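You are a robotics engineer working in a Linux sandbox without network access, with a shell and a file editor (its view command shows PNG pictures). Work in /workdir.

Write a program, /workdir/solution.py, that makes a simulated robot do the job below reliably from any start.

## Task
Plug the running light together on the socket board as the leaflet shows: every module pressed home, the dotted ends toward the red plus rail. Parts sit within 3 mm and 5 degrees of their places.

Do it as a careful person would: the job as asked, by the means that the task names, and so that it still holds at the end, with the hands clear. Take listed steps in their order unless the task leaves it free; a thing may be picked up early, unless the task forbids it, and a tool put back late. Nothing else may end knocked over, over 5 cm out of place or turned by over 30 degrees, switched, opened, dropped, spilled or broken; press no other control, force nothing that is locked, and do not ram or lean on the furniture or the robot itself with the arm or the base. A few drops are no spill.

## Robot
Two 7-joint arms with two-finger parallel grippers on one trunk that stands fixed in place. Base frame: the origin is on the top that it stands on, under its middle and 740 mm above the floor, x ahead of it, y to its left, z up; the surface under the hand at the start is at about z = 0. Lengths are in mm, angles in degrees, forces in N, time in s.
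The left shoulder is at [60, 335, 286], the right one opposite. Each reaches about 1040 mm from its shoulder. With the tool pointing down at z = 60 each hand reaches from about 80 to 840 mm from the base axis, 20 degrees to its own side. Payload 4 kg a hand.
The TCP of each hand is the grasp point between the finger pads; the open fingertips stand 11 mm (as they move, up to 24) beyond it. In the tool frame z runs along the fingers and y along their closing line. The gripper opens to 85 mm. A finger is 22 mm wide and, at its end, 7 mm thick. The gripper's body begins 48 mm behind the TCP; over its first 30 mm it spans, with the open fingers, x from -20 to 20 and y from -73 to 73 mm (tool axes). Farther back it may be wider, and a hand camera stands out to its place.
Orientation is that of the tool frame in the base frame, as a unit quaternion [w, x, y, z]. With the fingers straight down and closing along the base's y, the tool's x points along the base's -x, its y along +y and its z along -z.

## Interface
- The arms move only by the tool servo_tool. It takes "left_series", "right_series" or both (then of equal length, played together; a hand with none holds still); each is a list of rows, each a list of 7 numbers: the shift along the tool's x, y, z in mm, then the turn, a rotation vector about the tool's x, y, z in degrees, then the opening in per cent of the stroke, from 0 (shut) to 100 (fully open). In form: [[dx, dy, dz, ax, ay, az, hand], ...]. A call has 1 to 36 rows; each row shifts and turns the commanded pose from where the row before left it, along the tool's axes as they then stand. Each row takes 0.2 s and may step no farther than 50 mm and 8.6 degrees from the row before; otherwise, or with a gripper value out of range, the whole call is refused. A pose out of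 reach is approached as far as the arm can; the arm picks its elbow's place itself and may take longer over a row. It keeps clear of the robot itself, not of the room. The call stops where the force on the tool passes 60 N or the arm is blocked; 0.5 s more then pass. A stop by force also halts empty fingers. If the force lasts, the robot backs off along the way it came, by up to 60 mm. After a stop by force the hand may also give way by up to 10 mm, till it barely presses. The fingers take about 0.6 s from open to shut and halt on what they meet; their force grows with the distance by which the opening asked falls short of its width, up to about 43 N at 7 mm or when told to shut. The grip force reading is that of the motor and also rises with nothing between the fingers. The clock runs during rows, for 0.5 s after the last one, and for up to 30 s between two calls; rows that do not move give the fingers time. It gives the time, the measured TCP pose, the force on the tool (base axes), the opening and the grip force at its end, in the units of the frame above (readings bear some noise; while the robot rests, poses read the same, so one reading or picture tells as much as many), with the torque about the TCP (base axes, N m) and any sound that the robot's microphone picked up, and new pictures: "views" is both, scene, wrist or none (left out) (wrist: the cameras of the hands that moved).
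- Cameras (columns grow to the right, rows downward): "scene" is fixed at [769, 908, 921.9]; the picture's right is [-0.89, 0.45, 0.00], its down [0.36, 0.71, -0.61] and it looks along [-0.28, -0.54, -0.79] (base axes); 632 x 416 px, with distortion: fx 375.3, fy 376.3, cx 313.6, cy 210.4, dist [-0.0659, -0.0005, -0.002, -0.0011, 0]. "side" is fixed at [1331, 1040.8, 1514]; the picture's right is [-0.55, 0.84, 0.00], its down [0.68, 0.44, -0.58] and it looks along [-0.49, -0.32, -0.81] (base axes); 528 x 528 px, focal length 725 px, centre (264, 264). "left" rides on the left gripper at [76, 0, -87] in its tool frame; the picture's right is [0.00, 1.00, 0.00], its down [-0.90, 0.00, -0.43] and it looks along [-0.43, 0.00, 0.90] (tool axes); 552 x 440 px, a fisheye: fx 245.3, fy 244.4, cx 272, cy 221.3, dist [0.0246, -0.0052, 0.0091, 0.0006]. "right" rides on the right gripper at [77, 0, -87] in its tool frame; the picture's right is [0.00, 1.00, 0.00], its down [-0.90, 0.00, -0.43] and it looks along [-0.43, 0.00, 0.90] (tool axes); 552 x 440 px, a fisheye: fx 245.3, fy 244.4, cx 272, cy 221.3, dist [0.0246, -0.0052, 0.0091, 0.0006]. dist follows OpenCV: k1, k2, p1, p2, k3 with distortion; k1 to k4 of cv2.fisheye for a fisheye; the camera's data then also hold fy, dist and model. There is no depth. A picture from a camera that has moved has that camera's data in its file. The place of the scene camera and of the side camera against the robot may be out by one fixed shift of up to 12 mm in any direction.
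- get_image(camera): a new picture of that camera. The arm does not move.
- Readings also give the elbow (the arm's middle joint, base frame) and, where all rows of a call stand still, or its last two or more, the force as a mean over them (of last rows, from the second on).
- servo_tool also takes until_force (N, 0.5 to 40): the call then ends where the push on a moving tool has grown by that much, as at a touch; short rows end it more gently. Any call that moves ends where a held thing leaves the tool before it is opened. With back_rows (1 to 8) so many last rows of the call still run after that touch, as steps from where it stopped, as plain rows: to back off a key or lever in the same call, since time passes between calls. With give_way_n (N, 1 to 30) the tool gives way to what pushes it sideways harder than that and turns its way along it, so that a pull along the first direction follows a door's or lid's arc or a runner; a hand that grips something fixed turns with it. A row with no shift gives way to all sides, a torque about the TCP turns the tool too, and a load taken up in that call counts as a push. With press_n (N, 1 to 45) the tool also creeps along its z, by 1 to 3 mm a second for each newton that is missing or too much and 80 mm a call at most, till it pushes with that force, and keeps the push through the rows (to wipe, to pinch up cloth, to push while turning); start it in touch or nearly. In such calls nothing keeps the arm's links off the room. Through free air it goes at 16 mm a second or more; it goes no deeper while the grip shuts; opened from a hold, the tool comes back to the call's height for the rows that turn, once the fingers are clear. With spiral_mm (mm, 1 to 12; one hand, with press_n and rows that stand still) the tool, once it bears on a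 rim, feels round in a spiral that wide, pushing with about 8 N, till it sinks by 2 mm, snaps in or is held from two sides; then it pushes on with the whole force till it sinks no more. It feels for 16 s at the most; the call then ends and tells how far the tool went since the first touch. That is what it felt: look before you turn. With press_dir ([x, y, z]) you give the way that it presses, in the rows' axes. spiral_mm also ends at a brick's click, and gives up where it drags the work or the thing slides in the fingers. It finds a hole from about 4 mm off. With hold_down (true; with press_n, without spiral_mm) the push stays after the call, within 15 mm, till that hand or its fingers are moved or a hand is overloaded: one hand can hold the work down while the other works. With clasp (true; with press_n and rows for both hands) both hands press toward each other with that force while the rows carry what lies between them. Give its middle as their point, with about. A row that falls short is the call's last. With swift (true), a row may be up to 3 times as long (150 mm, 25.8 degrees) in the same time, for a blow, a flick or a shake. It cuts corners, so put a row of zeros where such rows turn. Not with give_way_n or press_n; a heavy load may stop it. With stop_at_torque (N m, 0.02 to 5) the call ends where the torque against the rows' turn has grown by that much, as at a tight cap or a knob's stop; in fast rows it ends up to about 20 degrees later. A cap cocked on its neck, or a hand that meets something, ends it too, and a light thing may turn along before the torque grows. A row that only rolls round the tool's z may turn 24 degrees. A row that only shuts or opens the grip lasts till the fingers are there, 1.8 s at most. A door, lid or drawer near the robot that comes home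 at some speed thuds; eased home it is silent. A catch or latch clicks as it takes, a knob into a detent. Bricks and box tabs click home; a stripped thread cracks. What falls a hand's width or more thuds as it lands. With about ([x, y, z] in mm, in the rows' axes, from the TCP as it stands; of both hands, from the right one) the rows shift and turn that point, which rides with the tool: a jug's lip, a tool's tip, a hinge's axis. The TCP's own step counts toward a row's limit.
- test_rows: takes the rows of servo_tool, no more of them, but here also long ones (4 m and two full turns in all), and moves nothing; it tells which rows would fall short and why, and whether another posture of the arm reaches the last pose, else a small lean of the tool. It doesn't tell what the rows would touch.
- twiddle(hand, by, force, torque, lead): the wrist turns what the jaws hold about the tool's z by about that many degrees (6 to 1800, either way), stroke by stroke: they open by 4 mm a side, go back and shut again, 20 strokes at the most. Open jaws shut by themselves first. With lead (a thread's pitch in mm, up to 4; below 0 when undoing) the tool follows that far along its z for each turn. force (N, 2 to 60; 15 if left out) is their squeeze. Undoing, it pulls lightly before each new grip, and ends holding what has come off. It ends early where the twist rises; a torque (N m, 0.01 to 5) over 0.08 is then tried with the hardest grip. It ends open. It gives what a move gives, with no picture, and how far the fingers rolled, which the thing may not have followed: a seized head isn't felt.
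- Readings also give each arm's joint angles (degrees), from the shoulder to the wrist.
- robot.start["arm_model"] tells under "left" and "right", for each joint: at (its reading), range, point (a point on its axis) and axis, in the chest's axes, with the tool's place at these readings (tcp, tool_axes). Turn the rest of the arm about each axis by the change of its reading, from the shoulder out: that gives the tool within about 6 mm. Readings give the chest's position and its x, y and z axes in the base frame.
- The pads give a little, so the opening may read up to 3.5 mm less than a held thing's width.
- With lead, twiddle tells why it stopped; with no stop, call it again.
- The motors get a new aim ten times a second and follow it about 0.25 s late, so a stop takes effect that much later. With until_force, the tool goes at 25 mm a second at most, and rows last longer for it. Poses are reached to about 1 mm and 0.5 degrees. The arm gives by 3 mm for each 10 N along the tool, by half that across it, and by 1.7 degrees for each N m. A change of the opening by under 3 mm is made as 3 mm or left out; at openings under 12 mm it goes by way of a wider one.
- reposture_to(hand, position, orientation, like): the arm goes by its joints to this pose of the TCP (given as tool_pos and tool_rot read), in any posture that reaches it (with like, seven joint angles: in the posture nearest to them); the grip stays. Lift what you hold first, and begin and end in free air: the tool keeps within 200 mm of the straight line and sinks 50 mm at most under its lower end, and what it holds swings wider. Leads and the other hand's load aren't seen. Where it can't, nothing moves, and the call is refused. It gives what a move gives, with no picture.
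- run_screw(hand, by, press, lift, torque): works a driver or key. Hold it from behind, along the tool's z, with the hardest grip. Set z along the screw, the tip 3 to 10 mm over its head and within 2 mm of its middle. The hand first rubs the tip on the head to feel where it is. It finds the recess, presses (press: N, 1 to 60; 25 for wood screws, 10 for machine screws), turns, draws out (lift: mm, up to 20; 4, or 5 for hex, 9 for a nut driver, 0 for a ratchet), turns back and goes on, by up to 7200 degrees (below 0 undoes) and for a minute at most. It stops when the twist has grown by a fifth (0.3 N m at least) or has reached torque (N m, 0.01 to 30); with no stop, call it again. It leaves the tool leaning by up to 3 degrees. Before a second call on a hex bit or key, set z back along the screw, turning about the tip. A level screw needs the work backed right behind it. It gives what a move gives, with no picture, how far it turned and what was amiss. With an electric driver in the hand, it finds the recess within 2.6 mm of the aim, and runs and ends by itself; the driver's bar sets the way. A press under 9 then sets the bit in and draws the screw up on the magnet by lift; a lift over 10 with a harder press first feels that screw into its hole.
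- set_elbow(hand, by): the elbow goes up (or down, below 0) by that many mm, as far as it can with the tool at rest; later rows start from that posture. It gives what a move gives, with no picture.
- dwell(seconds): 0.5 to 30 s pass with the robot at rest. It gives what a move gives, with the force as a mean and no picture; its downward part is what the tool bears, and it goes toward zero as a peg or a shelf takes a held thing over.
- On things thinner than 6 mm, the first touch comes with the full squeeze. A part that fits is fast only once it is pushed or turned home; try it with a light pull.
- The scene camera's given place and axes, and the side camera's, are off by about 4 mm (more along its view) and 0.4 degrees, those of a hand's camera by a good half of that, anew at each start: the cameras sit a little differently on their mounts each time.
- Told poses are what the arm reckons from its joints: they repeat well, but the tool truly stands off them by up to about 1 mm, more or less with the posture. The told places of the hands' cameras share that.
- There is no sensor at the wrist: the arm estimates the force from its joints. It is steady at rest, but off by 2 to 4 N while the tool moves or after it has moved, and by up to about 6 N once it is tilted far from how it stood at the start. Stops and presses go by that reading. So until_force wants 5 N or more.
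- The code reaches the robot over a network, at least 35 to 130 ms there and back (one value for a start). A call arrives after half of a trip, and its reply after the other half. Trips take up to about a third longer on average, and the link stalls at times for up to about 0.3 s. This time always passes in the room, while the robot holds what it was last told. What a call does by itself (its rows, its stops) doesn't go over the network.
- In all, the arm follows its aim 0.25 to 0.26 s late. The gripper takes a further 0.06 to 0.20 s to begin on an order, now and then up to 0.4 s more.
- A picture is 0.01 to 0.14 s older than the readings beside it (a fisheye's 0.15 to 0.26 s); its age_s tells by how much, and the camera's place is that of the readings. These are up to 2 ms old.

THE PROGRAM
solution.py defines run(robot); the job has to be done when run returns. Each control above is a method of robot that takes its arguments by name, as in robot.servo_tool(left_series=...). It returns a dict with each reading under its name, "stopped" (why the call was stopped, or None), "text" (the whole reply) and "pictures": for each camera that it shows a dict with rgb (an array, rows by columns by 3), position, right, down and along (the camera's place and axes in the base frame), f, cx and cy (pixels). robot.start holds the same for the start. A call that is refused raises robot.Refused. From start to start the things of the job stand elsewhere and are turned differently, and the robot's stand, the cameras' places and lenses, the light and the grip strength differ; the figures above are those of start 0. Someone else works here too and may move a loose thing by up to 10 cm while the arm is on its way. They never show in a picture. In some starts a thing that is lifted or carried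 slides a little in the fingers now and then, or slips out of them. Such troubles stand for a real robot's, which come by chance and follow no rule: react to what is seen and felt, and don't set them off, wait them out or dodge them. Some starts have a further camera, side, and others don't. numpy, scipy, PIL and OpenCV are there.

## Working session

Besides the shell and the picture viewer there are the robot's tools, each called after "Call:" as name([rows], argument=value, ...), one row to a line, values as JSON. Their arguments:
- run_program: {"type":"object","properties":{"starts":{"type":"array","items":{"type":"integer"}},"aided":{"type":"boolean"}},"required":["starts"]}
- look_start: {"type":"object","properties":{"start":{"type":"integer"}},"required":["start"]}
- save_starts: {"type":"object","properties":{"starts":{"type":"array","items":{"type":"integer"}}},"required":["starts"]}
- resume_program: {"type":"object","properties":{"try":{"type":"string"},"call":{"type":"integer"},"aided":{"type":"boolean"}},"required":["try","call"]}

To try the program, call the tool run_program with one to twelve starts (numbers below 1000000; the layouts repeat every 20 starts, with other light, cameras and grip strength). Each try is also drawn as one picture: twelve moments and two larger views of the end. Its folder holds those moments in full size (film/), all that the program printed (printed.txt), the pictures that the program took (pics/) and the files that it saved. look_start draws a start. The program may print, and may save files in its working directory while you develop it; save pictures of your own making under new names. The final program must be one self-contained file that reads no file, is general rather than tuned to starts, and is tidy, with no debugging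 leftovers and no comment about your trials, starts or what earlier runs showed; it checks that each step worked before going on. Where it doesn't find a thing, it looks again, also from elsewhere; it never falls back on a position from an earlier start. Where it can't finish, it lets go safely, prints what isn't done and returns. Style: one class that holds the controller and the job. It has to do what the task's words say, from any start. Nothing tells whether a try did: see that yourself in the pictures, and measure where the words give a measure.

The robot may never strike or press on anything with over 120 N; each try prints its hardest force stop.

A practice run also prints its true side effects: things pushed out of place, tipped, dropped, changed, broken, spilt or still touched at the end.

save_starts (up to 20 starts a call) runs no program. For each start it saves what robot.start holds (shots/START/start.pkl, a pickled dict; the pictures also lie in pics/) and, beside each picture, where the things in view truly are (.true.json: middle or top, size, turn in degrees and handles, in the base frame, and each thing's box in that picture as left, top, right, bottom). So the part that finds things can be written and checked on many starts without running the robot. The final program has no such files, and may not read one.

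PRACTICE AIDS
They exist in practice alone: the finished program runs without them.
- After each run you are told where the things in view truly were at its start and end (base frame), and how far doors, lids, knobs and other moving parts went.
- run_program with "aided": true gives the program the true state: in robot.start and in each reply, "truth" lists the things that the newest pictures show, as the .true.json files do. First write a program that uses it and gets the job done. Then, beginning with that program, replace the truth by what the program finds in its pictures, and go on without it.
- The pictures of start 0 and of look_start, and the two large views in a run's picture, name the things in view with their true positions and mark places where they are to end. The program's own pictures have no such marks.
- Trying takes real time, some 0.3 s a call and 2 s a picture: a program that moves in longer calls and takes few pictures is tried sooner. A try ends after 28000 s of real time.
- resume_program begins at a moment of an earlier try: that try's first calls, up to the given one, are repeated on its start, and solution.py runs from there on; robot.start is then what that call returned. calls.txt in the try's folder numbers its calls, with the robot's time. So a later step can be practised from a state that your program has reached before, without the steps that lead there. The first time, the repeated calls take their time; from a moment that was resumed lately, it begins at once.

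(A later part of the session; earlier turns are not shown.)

View /workdir/v/a.png

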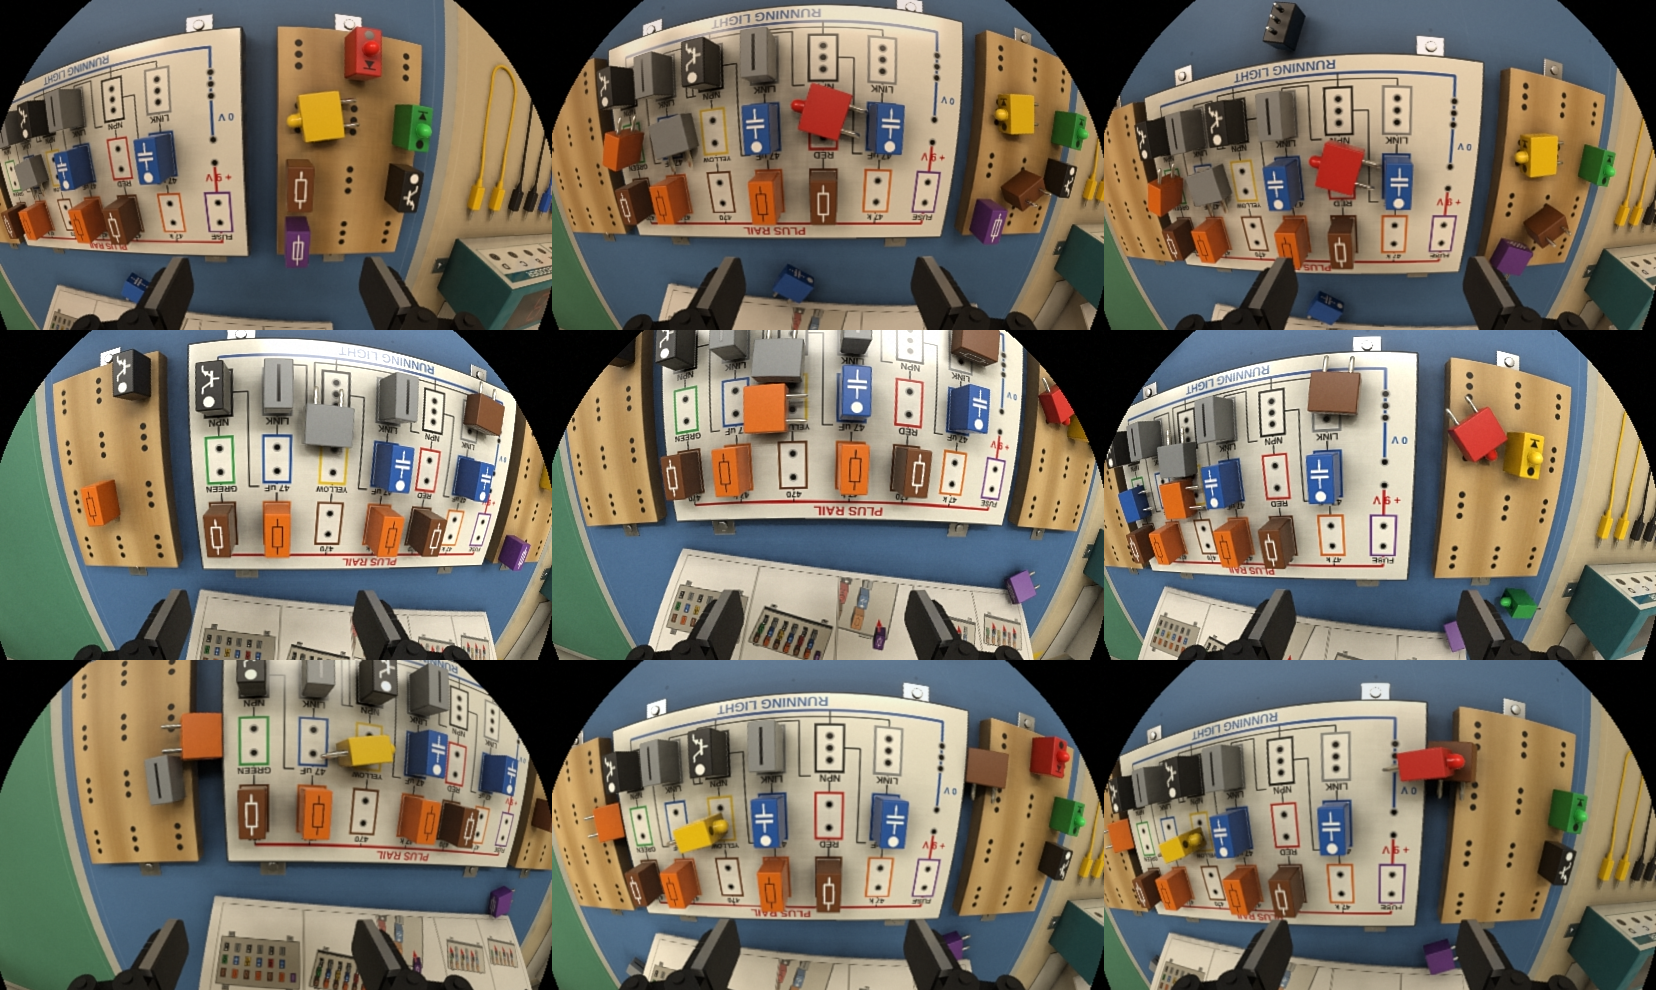

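View /workdir/v/b.png

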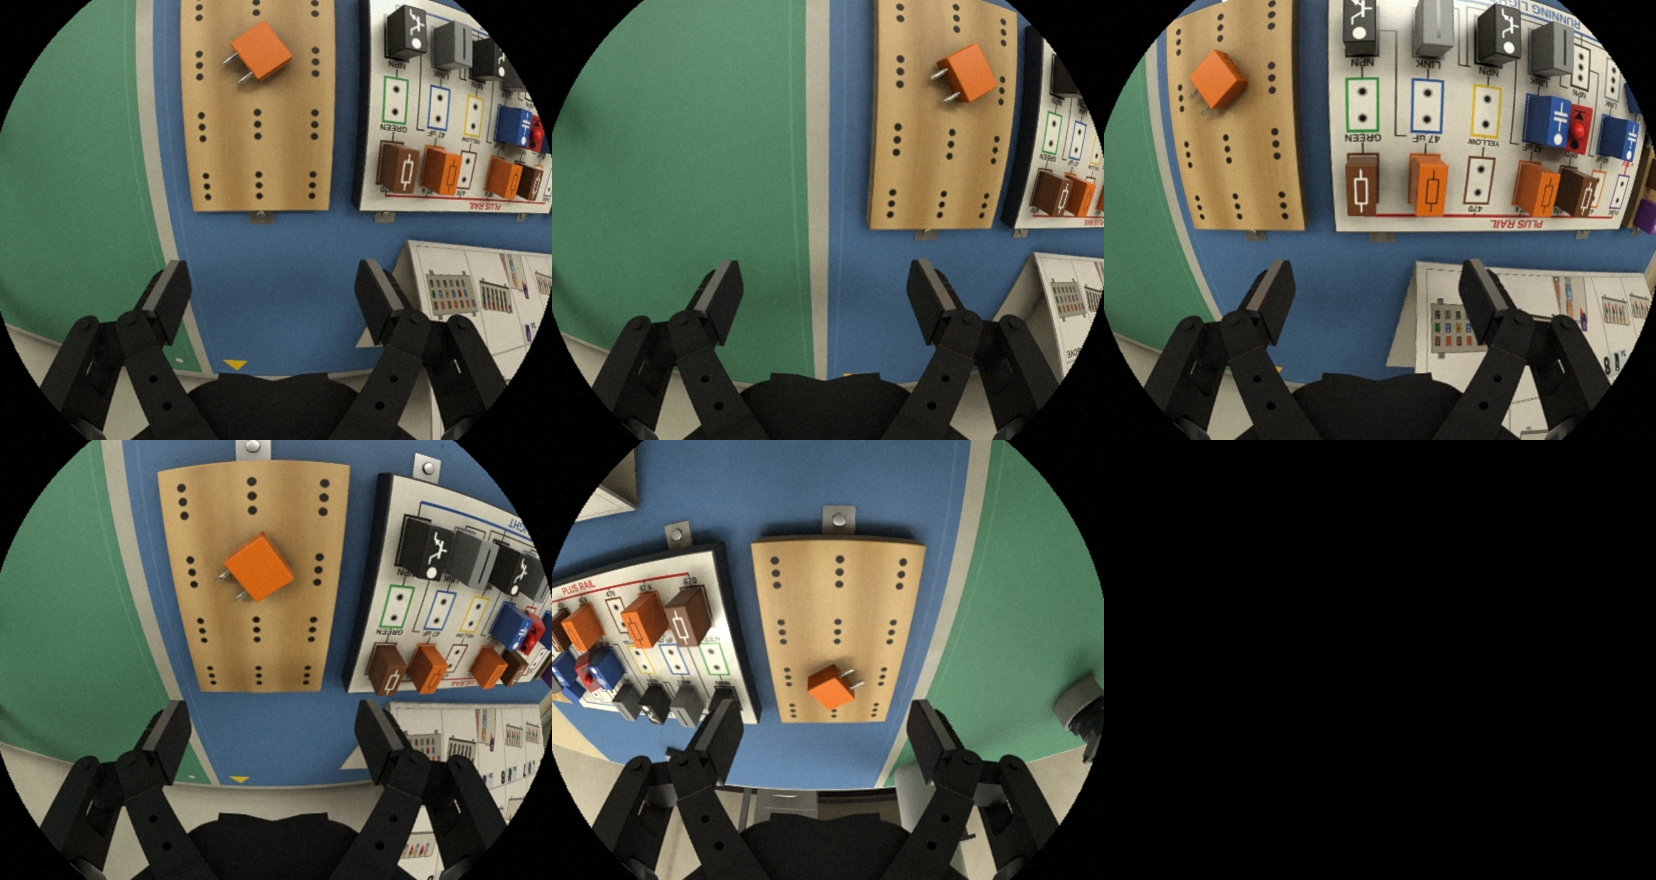

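```bash
cd /workdir/src; wc -l *.py; cat vision.py
```

```text
   27 footer.py
   63 footer_drops.py
  532 job.py
  895 lib.py
  363 vision.py
 1880 total
"""Plugs the running light together on the socket board, in the leaflet's order.

Lengths are in mm and angles in degrees; poses are 4 x 4 matrices in the base frame.
A module's frame lies in the middle of its top face, z up and y toward its dot.
The board's frame lies in the middle of its top, z up and y toward the plus rail.
"""
import functools
import itertools
from types import SimpleNamespace

import cv2
import numpy as np
from numpy.linalg import inv, norm
from scipy.optimize import least_squares, linear_sum_assignment
from scipy.spatial.transform import Rotation

# ---------------------------------------------------------------- the kit

BODY = np.array([19.0, 35.0, 30.0])
PIN = 15.0
DOME = 10.0
BOARD = np.array([316.0, 196.0, 25.0])
RACK_HEIGHT = 20.0
PLACES = np.array([[45.0 * i, 54.0 * j, 0.0] for j in (1, 0, -1) for i in range(-3, 4)])
HOLES = np.array([p + [0, y, 0] for p in PLACES for y in (-9.5, 0, 9.5) if y or p[1] < 0])

# The printed symbols, as strokes: (width, points); one of width 0 is filled.
RESISTANCE = [(1.25, [(-3.55, -8.05), (3.55, -8.05), (3.55, 8.05), (-3.55, 8.05), (-3.55, -8.05)])]
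SYMBOLS = {
    'resistor': RESISTANCE + [(1.25, [(0, 8.05), (0, 13.8)]), (1.25, [(0, -8.05), (0, -13.8)])],
    'fuse': RESISTANCE + [(1.25, [(0, -13.8), (0, 13.8)])],
    'link': [(2.1, [(0, -12.2), (0, 12.2)])],
    'capacitor': [(7.6, [(0, 11.8), (0, 11.8)]), (1.25, [(0, 5.8), (0, -2.1)]),
                  (1.9, [(-5.4, -2.1), (5.4, -2.1)]), (1.9, [(-5.4, -6.1), (5.4, -6.1)]),
                  (1.25, [(0, -6.1), (0, -14.1)])],
    'lamp': [(6.9, [(0, 12), (0, 12)]), (1.2, [(-4, -12.7), (4, -12.7)]),
             (0, [(-3.9, -6.9), (3.9, -6.9), (0, -12.6)])],
    'transistor': [(7.6, [(0, 11.9), (0, 11.9)]), (1.9, [(-2, 0.9), (-2, -9.2)]),
                   (1.25, [(-6.7, -4.2), (-2, -4.2)]), (1.25, [(-2, -2), (4.1, 1.9), (4.1, 5.8)]),
                   (1.25, [(-2, -6.4), (4.1, -10.2), (4.1, -14)]), (2.6, [(2, -8.7), (2, -8.7)])],
}
DOTTED = ('capacitor', 'lamp', 'transistor')


def part(name, count, symbol, colour, white_ink):
    return SimpleNamespace(name=name, count=count, symbol=symbol, colour=np.array(colour), ink=1 if white_ink else -1)


# The leaflet's steps in their order; colours are fractions of the board's white.
KINDS = [
    part('orange resistor', 3, 'resistor', (0.94, 0.48, 0.16), False),
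    part('brown resistor', 3, 'resistor', (0.48, 0.31, 0.21), True),
    part('capacitor', 3, 'capacitor', (0.26, 0.42, 0.77), True),
    part('green lamp', 1, 'lamp', (0.22, 0.62, 0.30), False),
    part('yellow lamp', 1, 'lamp', (0.89, 0.74, 0.12), False),
    part('red lamp', 1, 'lamp', (0.81, 0.24, 0.23), False),
    part('link', 3, 'link', (0.57, 0.58, 0.62), False),
    part('transistor', 3, 'transistor', (0.19, 0.19, 0.19), True),
    part('fuse', 1, 'fuse', (0.36, 0.24, 0.47), True),
]

# ---------------------------------------------------------------- geometry


def frame(shift=(0, 0, 0), turn=(0, 0, 0)):
    """The pose (or poses) with this shift and this rotation vector."""
    shift, turn = np.broadcast_arrays(np.asarray(shift, float), np.asarray(turn, float))
    pose = np.zeros(shift.shape[:-1] + (4, 4))
    rotation = Rotation.from_rotvec(np.radians(turn.reshape(-1, 3)))
    pose[..., :3, :3] = rotation.as_matrix().reshape(shift.shape + (3,))
    pose[..., :3, 3] = shift
    pose[..., 3, 3] = 1
    return pose


def turn_of(pose):
    return Rotation.from_matrix(pose[..., :3, :3]).as_rotvec(degrees=True)


def carry(pose, points):
    """Points of a pose's own frame, in the outer frame."""
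    return np.asarray(points, float) @ np.swapaxes(pose[..., :3, :3], -1, -2) + pose[..., None, :3, 3]


def raised(pose, height):
    return frame((0, 0, height)) @ pose


def grid(half_x, half_y, step):
    """Points on the plane z = 0, as rows (y) by columns (x), with one in the very middle."""
    xs, ys = (np.arange(-int(half / step), int(half / step) + 1) * step for half in (half_x, half_y))
    x, y = np.meshgrid(xs, ys)
    return np.stack([x, y, 0 * x], -1)


# ---------------------------------------------------------------- pictures


def make_view(picture):
    """A picture with its lens, its camera's pose and its edges."""
    told = frame(picture['position'])
    axes = np.array([picture['right'], picture['down'], picture['along']], float).T
    told[:3, :3] = Rotation.from_matrix(axes).as_matrix()
    rgb = np.asarray(picture['rgb'], np.float32)
    soft = cv2.GaussianBlur(rgb, (0, 0), 0.6)
    slope = np.dstack([cv2.Sobel(soft, -1, 1, 0), cv2.Sobel(soft, -1, 0, 1)]) / 8
    strongest = cv2.dilate(norm(slope, axis=2), np.ones((5, 5), np.uint8))
    return SimpleNamespace(
        rgb=rgb, tones=np.log(rgb + 15), edges=slope / (cv2.blur(strongest, (3, 3))[..., None] + 4), told=told, pose=told,
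        focal=np.array([picture['f'], picture.get('fy', picture['f'])]),
        centre=np.array([picture['cx'], picture['cy']]),
        fisheye=picture.get('model') == 'fisheye', dist=list(picture.get('dist', [])) + [0.0] * 5)


def project(view, points):
    q = (points - view.pose[:3, 3]) @ view.pose[:3, :3]
    d = view.dist
    if view.fisheye:
        radius = np.hypot(q[..., :1], q[..., 1:2]) + 1e-9
        angle = np.arctan2(radius, q[..., 2:])
        a2 = angle * angle
        xy = q[..., :2] * (angle * (1 + a2 * (d[0] + a2 * (d[1] + a2 * (d[2] + a2 * d[3])))) / radius)
    else:
        xy = np.clip(q[..., :2] / np.maximum(q[..., 2:], 1.0), -1.5, 1.5)
        r2 = np.sum(xy * xy, -1, keepdims=True)
        xy = xy * (1 + r2 * (d[0] + r2 * (d[1] + r2 * d[4])) + 2 * (xy @ [d[3], d[2]])[..., None]) + r2 * [d[3], d[2]]
    return xy * view.focal + view.centre


def pick_pixels(image, pixels):
    """The image's values at an array (rows by columns by 2) of pixel positions."""
    return cv2.remap(image, pixels.astype(np.float32), None, cv2.INTER_LINEAR)


def rectify(view, plane, half_x, half_y, step):
    """What the view shows of a plane, as if seen square on."""
    return pick_pixels(view.rgb, project(view, carry(plane, grid(half_x, half_y, step))))


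def draw(strokes, half_x, half_y, step):
    """Strokes as an image of the share that is inked, laid out like grid()."""
    rows, columns = grid(half_x, half_y, step).shape[:2]
    fine = int(np.ceil(step / 0.1))
    image = np.zeros((rows * fine, columns * fine), np.uint8)
    for width, points in strokes:
        pixels = np.array(points) * fine / step + (np.array(image.shape[::-1]) - 1) / 2
        outline = [np.round(pixels * 16).astype(np.int32)]
        if width:
            cv2.polylines(image, outline, False, 255, round(width * fine / step) - 1, cv2.LINE_AA, 4)
        else:
            cv2.fillPoly(image, outline, 255, cv2.LINE_AA, 4)
    return cv2.resize(image.astype(np.float32) / 255, (columns, rows), interpolation=cv2.INTER_AREA)


def sweep(image, templates, yaws):
    """Correlates templates of one size with the image, at each pixel and yaw.

    Returns each template's best score at each pixel and the yaw that gave it.
    """
    rows, columns = templates[0].shape
    size = int(np.hypot(rows, columns)) | 1
    image = image - image.mean()
    best = np.full((len(templates),) + image.shape, -1.0, np.float32)
    best_yaw = np.zeros_like(best)
    for yaw in yaws:
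        turn = cv2.getRotationMatrix2D((columns // 2, rows // 2), -float(yaw), 1)
        turn[:, 2] += size // 2 - np.array([columns // 2, rows // 2])
        window = cv2.warpAffine(np.ones_like(templates[0]), turn, (size, size))
        power = cv2.filter2D(image * image, -1, window) - cv2.filter2D(image, -1, window) ** 2 / window.sum()
        strength = np.sqrt(np.maximum(power, 0) + 0.003 * window.sum())
        for k, template in enumerate(templates):
            turned = cv2.warpAffine(template - template.mean(), turn, (size, size))
            score = cv2.filter2D(image, -1, turned / norm(turned)) / strength
            best_yaw[k][score > best[k]] = yaw
            best[k] = np.maximum(best[k], score)
    return best, best_yaw


def peaks(score, least, apart):
    """(row, column) of the score's peaks, the highest first."""
    highest = cv2.dilate(score, np.ones((2 * apart + 1,) * 2, np.uint8))
    return sorted(map(tuple, np.argwhere((score >= highest) & (score > least))), key=lambda at: -score[at])


# ---------------------------------------------------------------- the board in pictures


def board_print(step):
    """The board and its surroundings in light and dark, the same from both ends."""
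    half = BOARD[:2] / 2
    strokes = [(3, [(-135, y), (135, y)]) for y in (-83.5, 83.5)]
    for x, y, _ in PLACES:
        strokes.append((1.6, [(x + a * 10.6, y + b * 18.6) for a, b in ((1, 1), (1, -1), (-1, -1), (-1, 1), (1, 1))]))
        strokes += [(5, [(x, y + d), (x, y + d)]) for d in (-9.5, 9.5)]
    top = np.all(np.abs(grid(*(half + 9), step)[..., :2]) < half, -1)
    return cv2.GaussianBlur(top * (1 - draw(strokes, *(half + 9), step)), (0, 0), 0.7)


def match_board(view, around, half, step, yaws):
    """The likeliest poses of the board in the plane of the pose around, as (score, pose)."""
    def detail(image):
        return image - cv2.GaussianBlur(image, (0, 0), 15 / step)

    image = np.log(rectify(view, around, half, half, step).mean(2) + 60)
    (score,), (yaw,) = sweep(detail(image), [detail(board_print(step))], yaws)
    spots = grid(half, half, step)
    return [(score[at], around @ frame(spots[at], (0, 0, yaw[at]))) for at in peaks(score, 0.2, int(60 / step))[:2]]


def find_holes(view, board, reach):
    """The board's holes that the view shows, and their pixels; board may be off by reach."""
    step = 0.4
    spots = grid(BOARD[0] / 2 + 10, BOARD[1] / 2 + 10, step)
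    image = pick_pixels(view.rgb, project(view, carry(board, spots))).mean(2)
    disc = np.clip((norm(grid(4.2, 4.2, step), axis=-1) - 2.0) / 1.2, 0, 1).astype(np.float32)
    (score,), _ = sweep(image / image.max(), [disc], [0])
    cells = np.round((HOLES - spots[0, 0])[:, 1::-1] / step).astype(int)

    def window(image, cell, radius):
        return image[cell[0] - radius:cell[0] + radius + 1, cell[1] - radius:cell[1] + radius + 1]

    wide, near = int(reach / step), int(3 / step)
    soft = cv2.GaussianBlur(np.maximum(score, 0) ** 3, (0, 0), 1.5 / step)
    together = sum(window(soft, cell, wide) for cell in cells)
    cells += np.array(np.unravel_index(together.argmax(), together.shape)) - wide
    holes, seen_at = [], []
    for hole, cell in zip(HOLES, cells):
        patch = window(score, cell, near)
        at = np.array(np.unravel_index(patch.argmax(), patch.shape))
        if patch.max() > 0.72 and 0 < at.min() and at.max() < 2 * near:
            top = window(patch, at, 1)
            nudge = [(line[0] - line[2]) / (2 * (line[0] - 2 * line[1] + line[2])) for line in (top[1], top[:, 1])]
            holes.append(hole)
            seen_at.append(spots[tuple(cell + at - near)] + np.append(nudge, 0) * step)
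    return np.reshape(holes, (-1, 3)), project(view, carry(board, np.reshape(seen_at, (-1, 3))))


def colour_gap(colour, wanted):
    """How unlike two colours are; mere brightness, which shade and glare change, counts less."""
    gap = colour - wanted
    level = gap.mean(-1, keepdims=True)
    return norm(gap - 0.75 * level, axis=-1)


# ---------------------------------------------------------------- modules in pictures


@functools.lru_cache(None)
def symbol_samples(symbol):
    """Points on a module's top face and how much ink each has."""
    ink = cv2.GaussianBlur(draw(SYMBOLS[symbol], 8, 16, 0.2), (0, 0), 1.8)
    return grid(8, 16, 0.2)[::4, ::4].reshape(-1, 3), ink[::4, ::4].ravel()


def without_shading(points):
    """A basis of the smooth changes of light over these points of a face."""
    x, y = points[:, 0] / 8, points[:, 1] / 16
    return np.linalg.qr(np.stack([x ** i * y ** j for i in range(3) for j in range(5 - i)], 1))[0]


@functools.lru_cache(None)
def body_edges():
    """Points on the body's edges, the edges' directions and the normals of the two faces at each."""
    samples = []
    half, axes = BODY / 2 - 0.3, np.eye(3)
    for along, first, second in ((0, 1, 2), (1, 2, 0), (2, 0, 1)):
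        for a, b in itertools.product((-1, 1), repeat=2):
            for t in np.linspace(2 - half[along], half[along] - 2, 10):
                point = half * (a * axes[first] + b * axes[second]) + t * axes[along] - [0, 0, BODY[2] / 2]
                samples.append([point, axes[along], a * axes[first], b * axes[second]])
    return np.swapaxes(samples, 0, 1)


def behind_dome(points, eye):
    """Which points of a lamp's top its dome hides from an eye (all in the module's frame)."""
    sight = (eye - points) / norm(eye - points, axis=1, keepdims=True)
    return np.any([norm(np.cross([0, 0, z] - points, sight), axis=1) < 6.5 for z in (0, 3, 6)], 0)


def likeness(kind, view, guess):
    """A function that rates poses near the guess: (how well the edges fit, how well the symbol does)."""
    eye = carry(inv(guess), view.pose[None, :3, 3])[0]
    points, along, first, second = body_edges()
    sight = (eye - points) / norm(eye - points, axis=1, keepdims=True)
    seen = np.sum(first * sight, 1) * np.sum(second * sight, 1) < 0
    points, along = points[seen], along[seen]
    top, ink = symbol_samples(kind.symbol)
    if kind.symbol == 'lamp':
        free = ~behind_dome(top, eye)
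        top, ink = top[free], ink[free]
    top_seen = eye[2] > 0.3 * norm(eye) and len(top) > 100
    smooth = without_shading(top)
    ink = ink - smooth @ (ink @ smooth)
    ink /= norm(ink)

    def rate(poses):
        pixels = project(view, carry(poses, points))
        tangent = project(view, carry(poses, points + along)) - pixels
        tangent /= norm(tangent, axis=-1, keepdims=True) + 1e-9
        slope = pick_pixels(view.edges, pixels)
        across = slope[..., :3] * tangent[..., 1:] - slope[..., 3:] * tangent[..., :1]
        edges = norm(across, axis=-1).mean(1)
        if not top_seen:
            return edges, 0 * edges
        # Glare can turn the ink from dark to light, so any mix of the colours may show the symbol.
        tones = pick_pixels(view.tones, project(view, carry(poses, top))).swapaxes(1, 2)
        tones = tones - tones @ smooth @ smooth.T
        shared = (tones @ ink)[..., None]
        mix = np.linalg.solve(tones @ tones.swapaxes(1, 2) + 0.6 * np.eye(3), shared)
        return edges, np.sqrt(np.sum(mix * shared, (1, 2)))
    return rate


def fit_module(kind, views, guess, spread, rounds=12, tries=160):
    """The pose near the guess that explains the views best.

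    spread tells how far it may lie off: along and about the module's own axes.
    Returns the pose and how well its edges and its symbol fit.
    """
    random = np.random.default_rng(0)
    spread = np.asarray(spread, float)
    middle = frame((0, 0, -BODY[2] / 2))
    raters = [likeness(kind, view, guess) for view in views]
    mean, cover, best = np.zeros(6), np.eye(6), np.zeros(6)
    for _ in range(rounds):
        steps = np.vstack([best, mean, random.multivariate_normal(mean, cover, tries)])
        poses = guess @ middle @ frame(steps[:, :3] * spread[:3], steps[:, 3:] * spread[3:]) @ inv(middle)
        edges, symbol = np.mean([rate(poses) for rate in raters], 0)
        order = np.argsort(0.008 * np.sum(steps ** 2, 1) - edges - symbol)
        elite = steps[order[:tries // 8]]
        cover = 0.2 * cover + 0.8 * (elite - mean).T @ (elite - mean) / len(elite)
        mean, best = elite.mean(0), elite[0]
    return poses[order[0]], edges[order[0]], symbol[order[0]]


def body_colour(kind, view, pose):
    top, ink = symbol_samples(kind.symbol)
    return np.median(pick_pixels(view.rgb, project(view, carry(pose, top[None, ink < 0.02])))[0], 0)


def find_upright(views, plane, half, white):
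    """The modules whose tops the first view shows in this plane and all views bear out, as (kind, pose)."""
    step = 0.8
    spots = grid(half, half, step)
    image = np.log(pick_pixels(views[0].rgb, project(views[0], carry(plane, spots))).mean(2) + 12)
    prints = sorted({(kind.symbol, kind.ink) for kind in KINDS})
    templates = [ink * cv2.GaussianBlur(draw(SYMBOLS[symbol], 8, 16, step), (0, 0), 0.7) for symbol, ink in prints]
    score, yaw = sweep(image, templates, range(0, 360, 9))
    found = []
    for at in peaks(score.max(0), 0.5, int(12 / step)):
        options = []
        for kind in KINDS:
            k = prints.index((kind.symbol, kind.ink))
            pose = plane @ frame(spots[at], (0, 0, yaw[k][at]))
            gap = colour_gap(body_colour(kind, views[0], pose) / white, kind.colour)
            if gap < 0.25:
                options.append((score[k][at] - 2 * gap, kind, pose))
        if options:
            _, kind, pose = max(options, key=lambda option: option[0])
            pose, edges, symbol = fit_module(kind, views, pose, (1, 1, 1, 0, 0, 3), rounds=6, tries=80)
            if symbol > 0.6 and edges > 0.35:
                found.append((kind, pose))
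    return found
```

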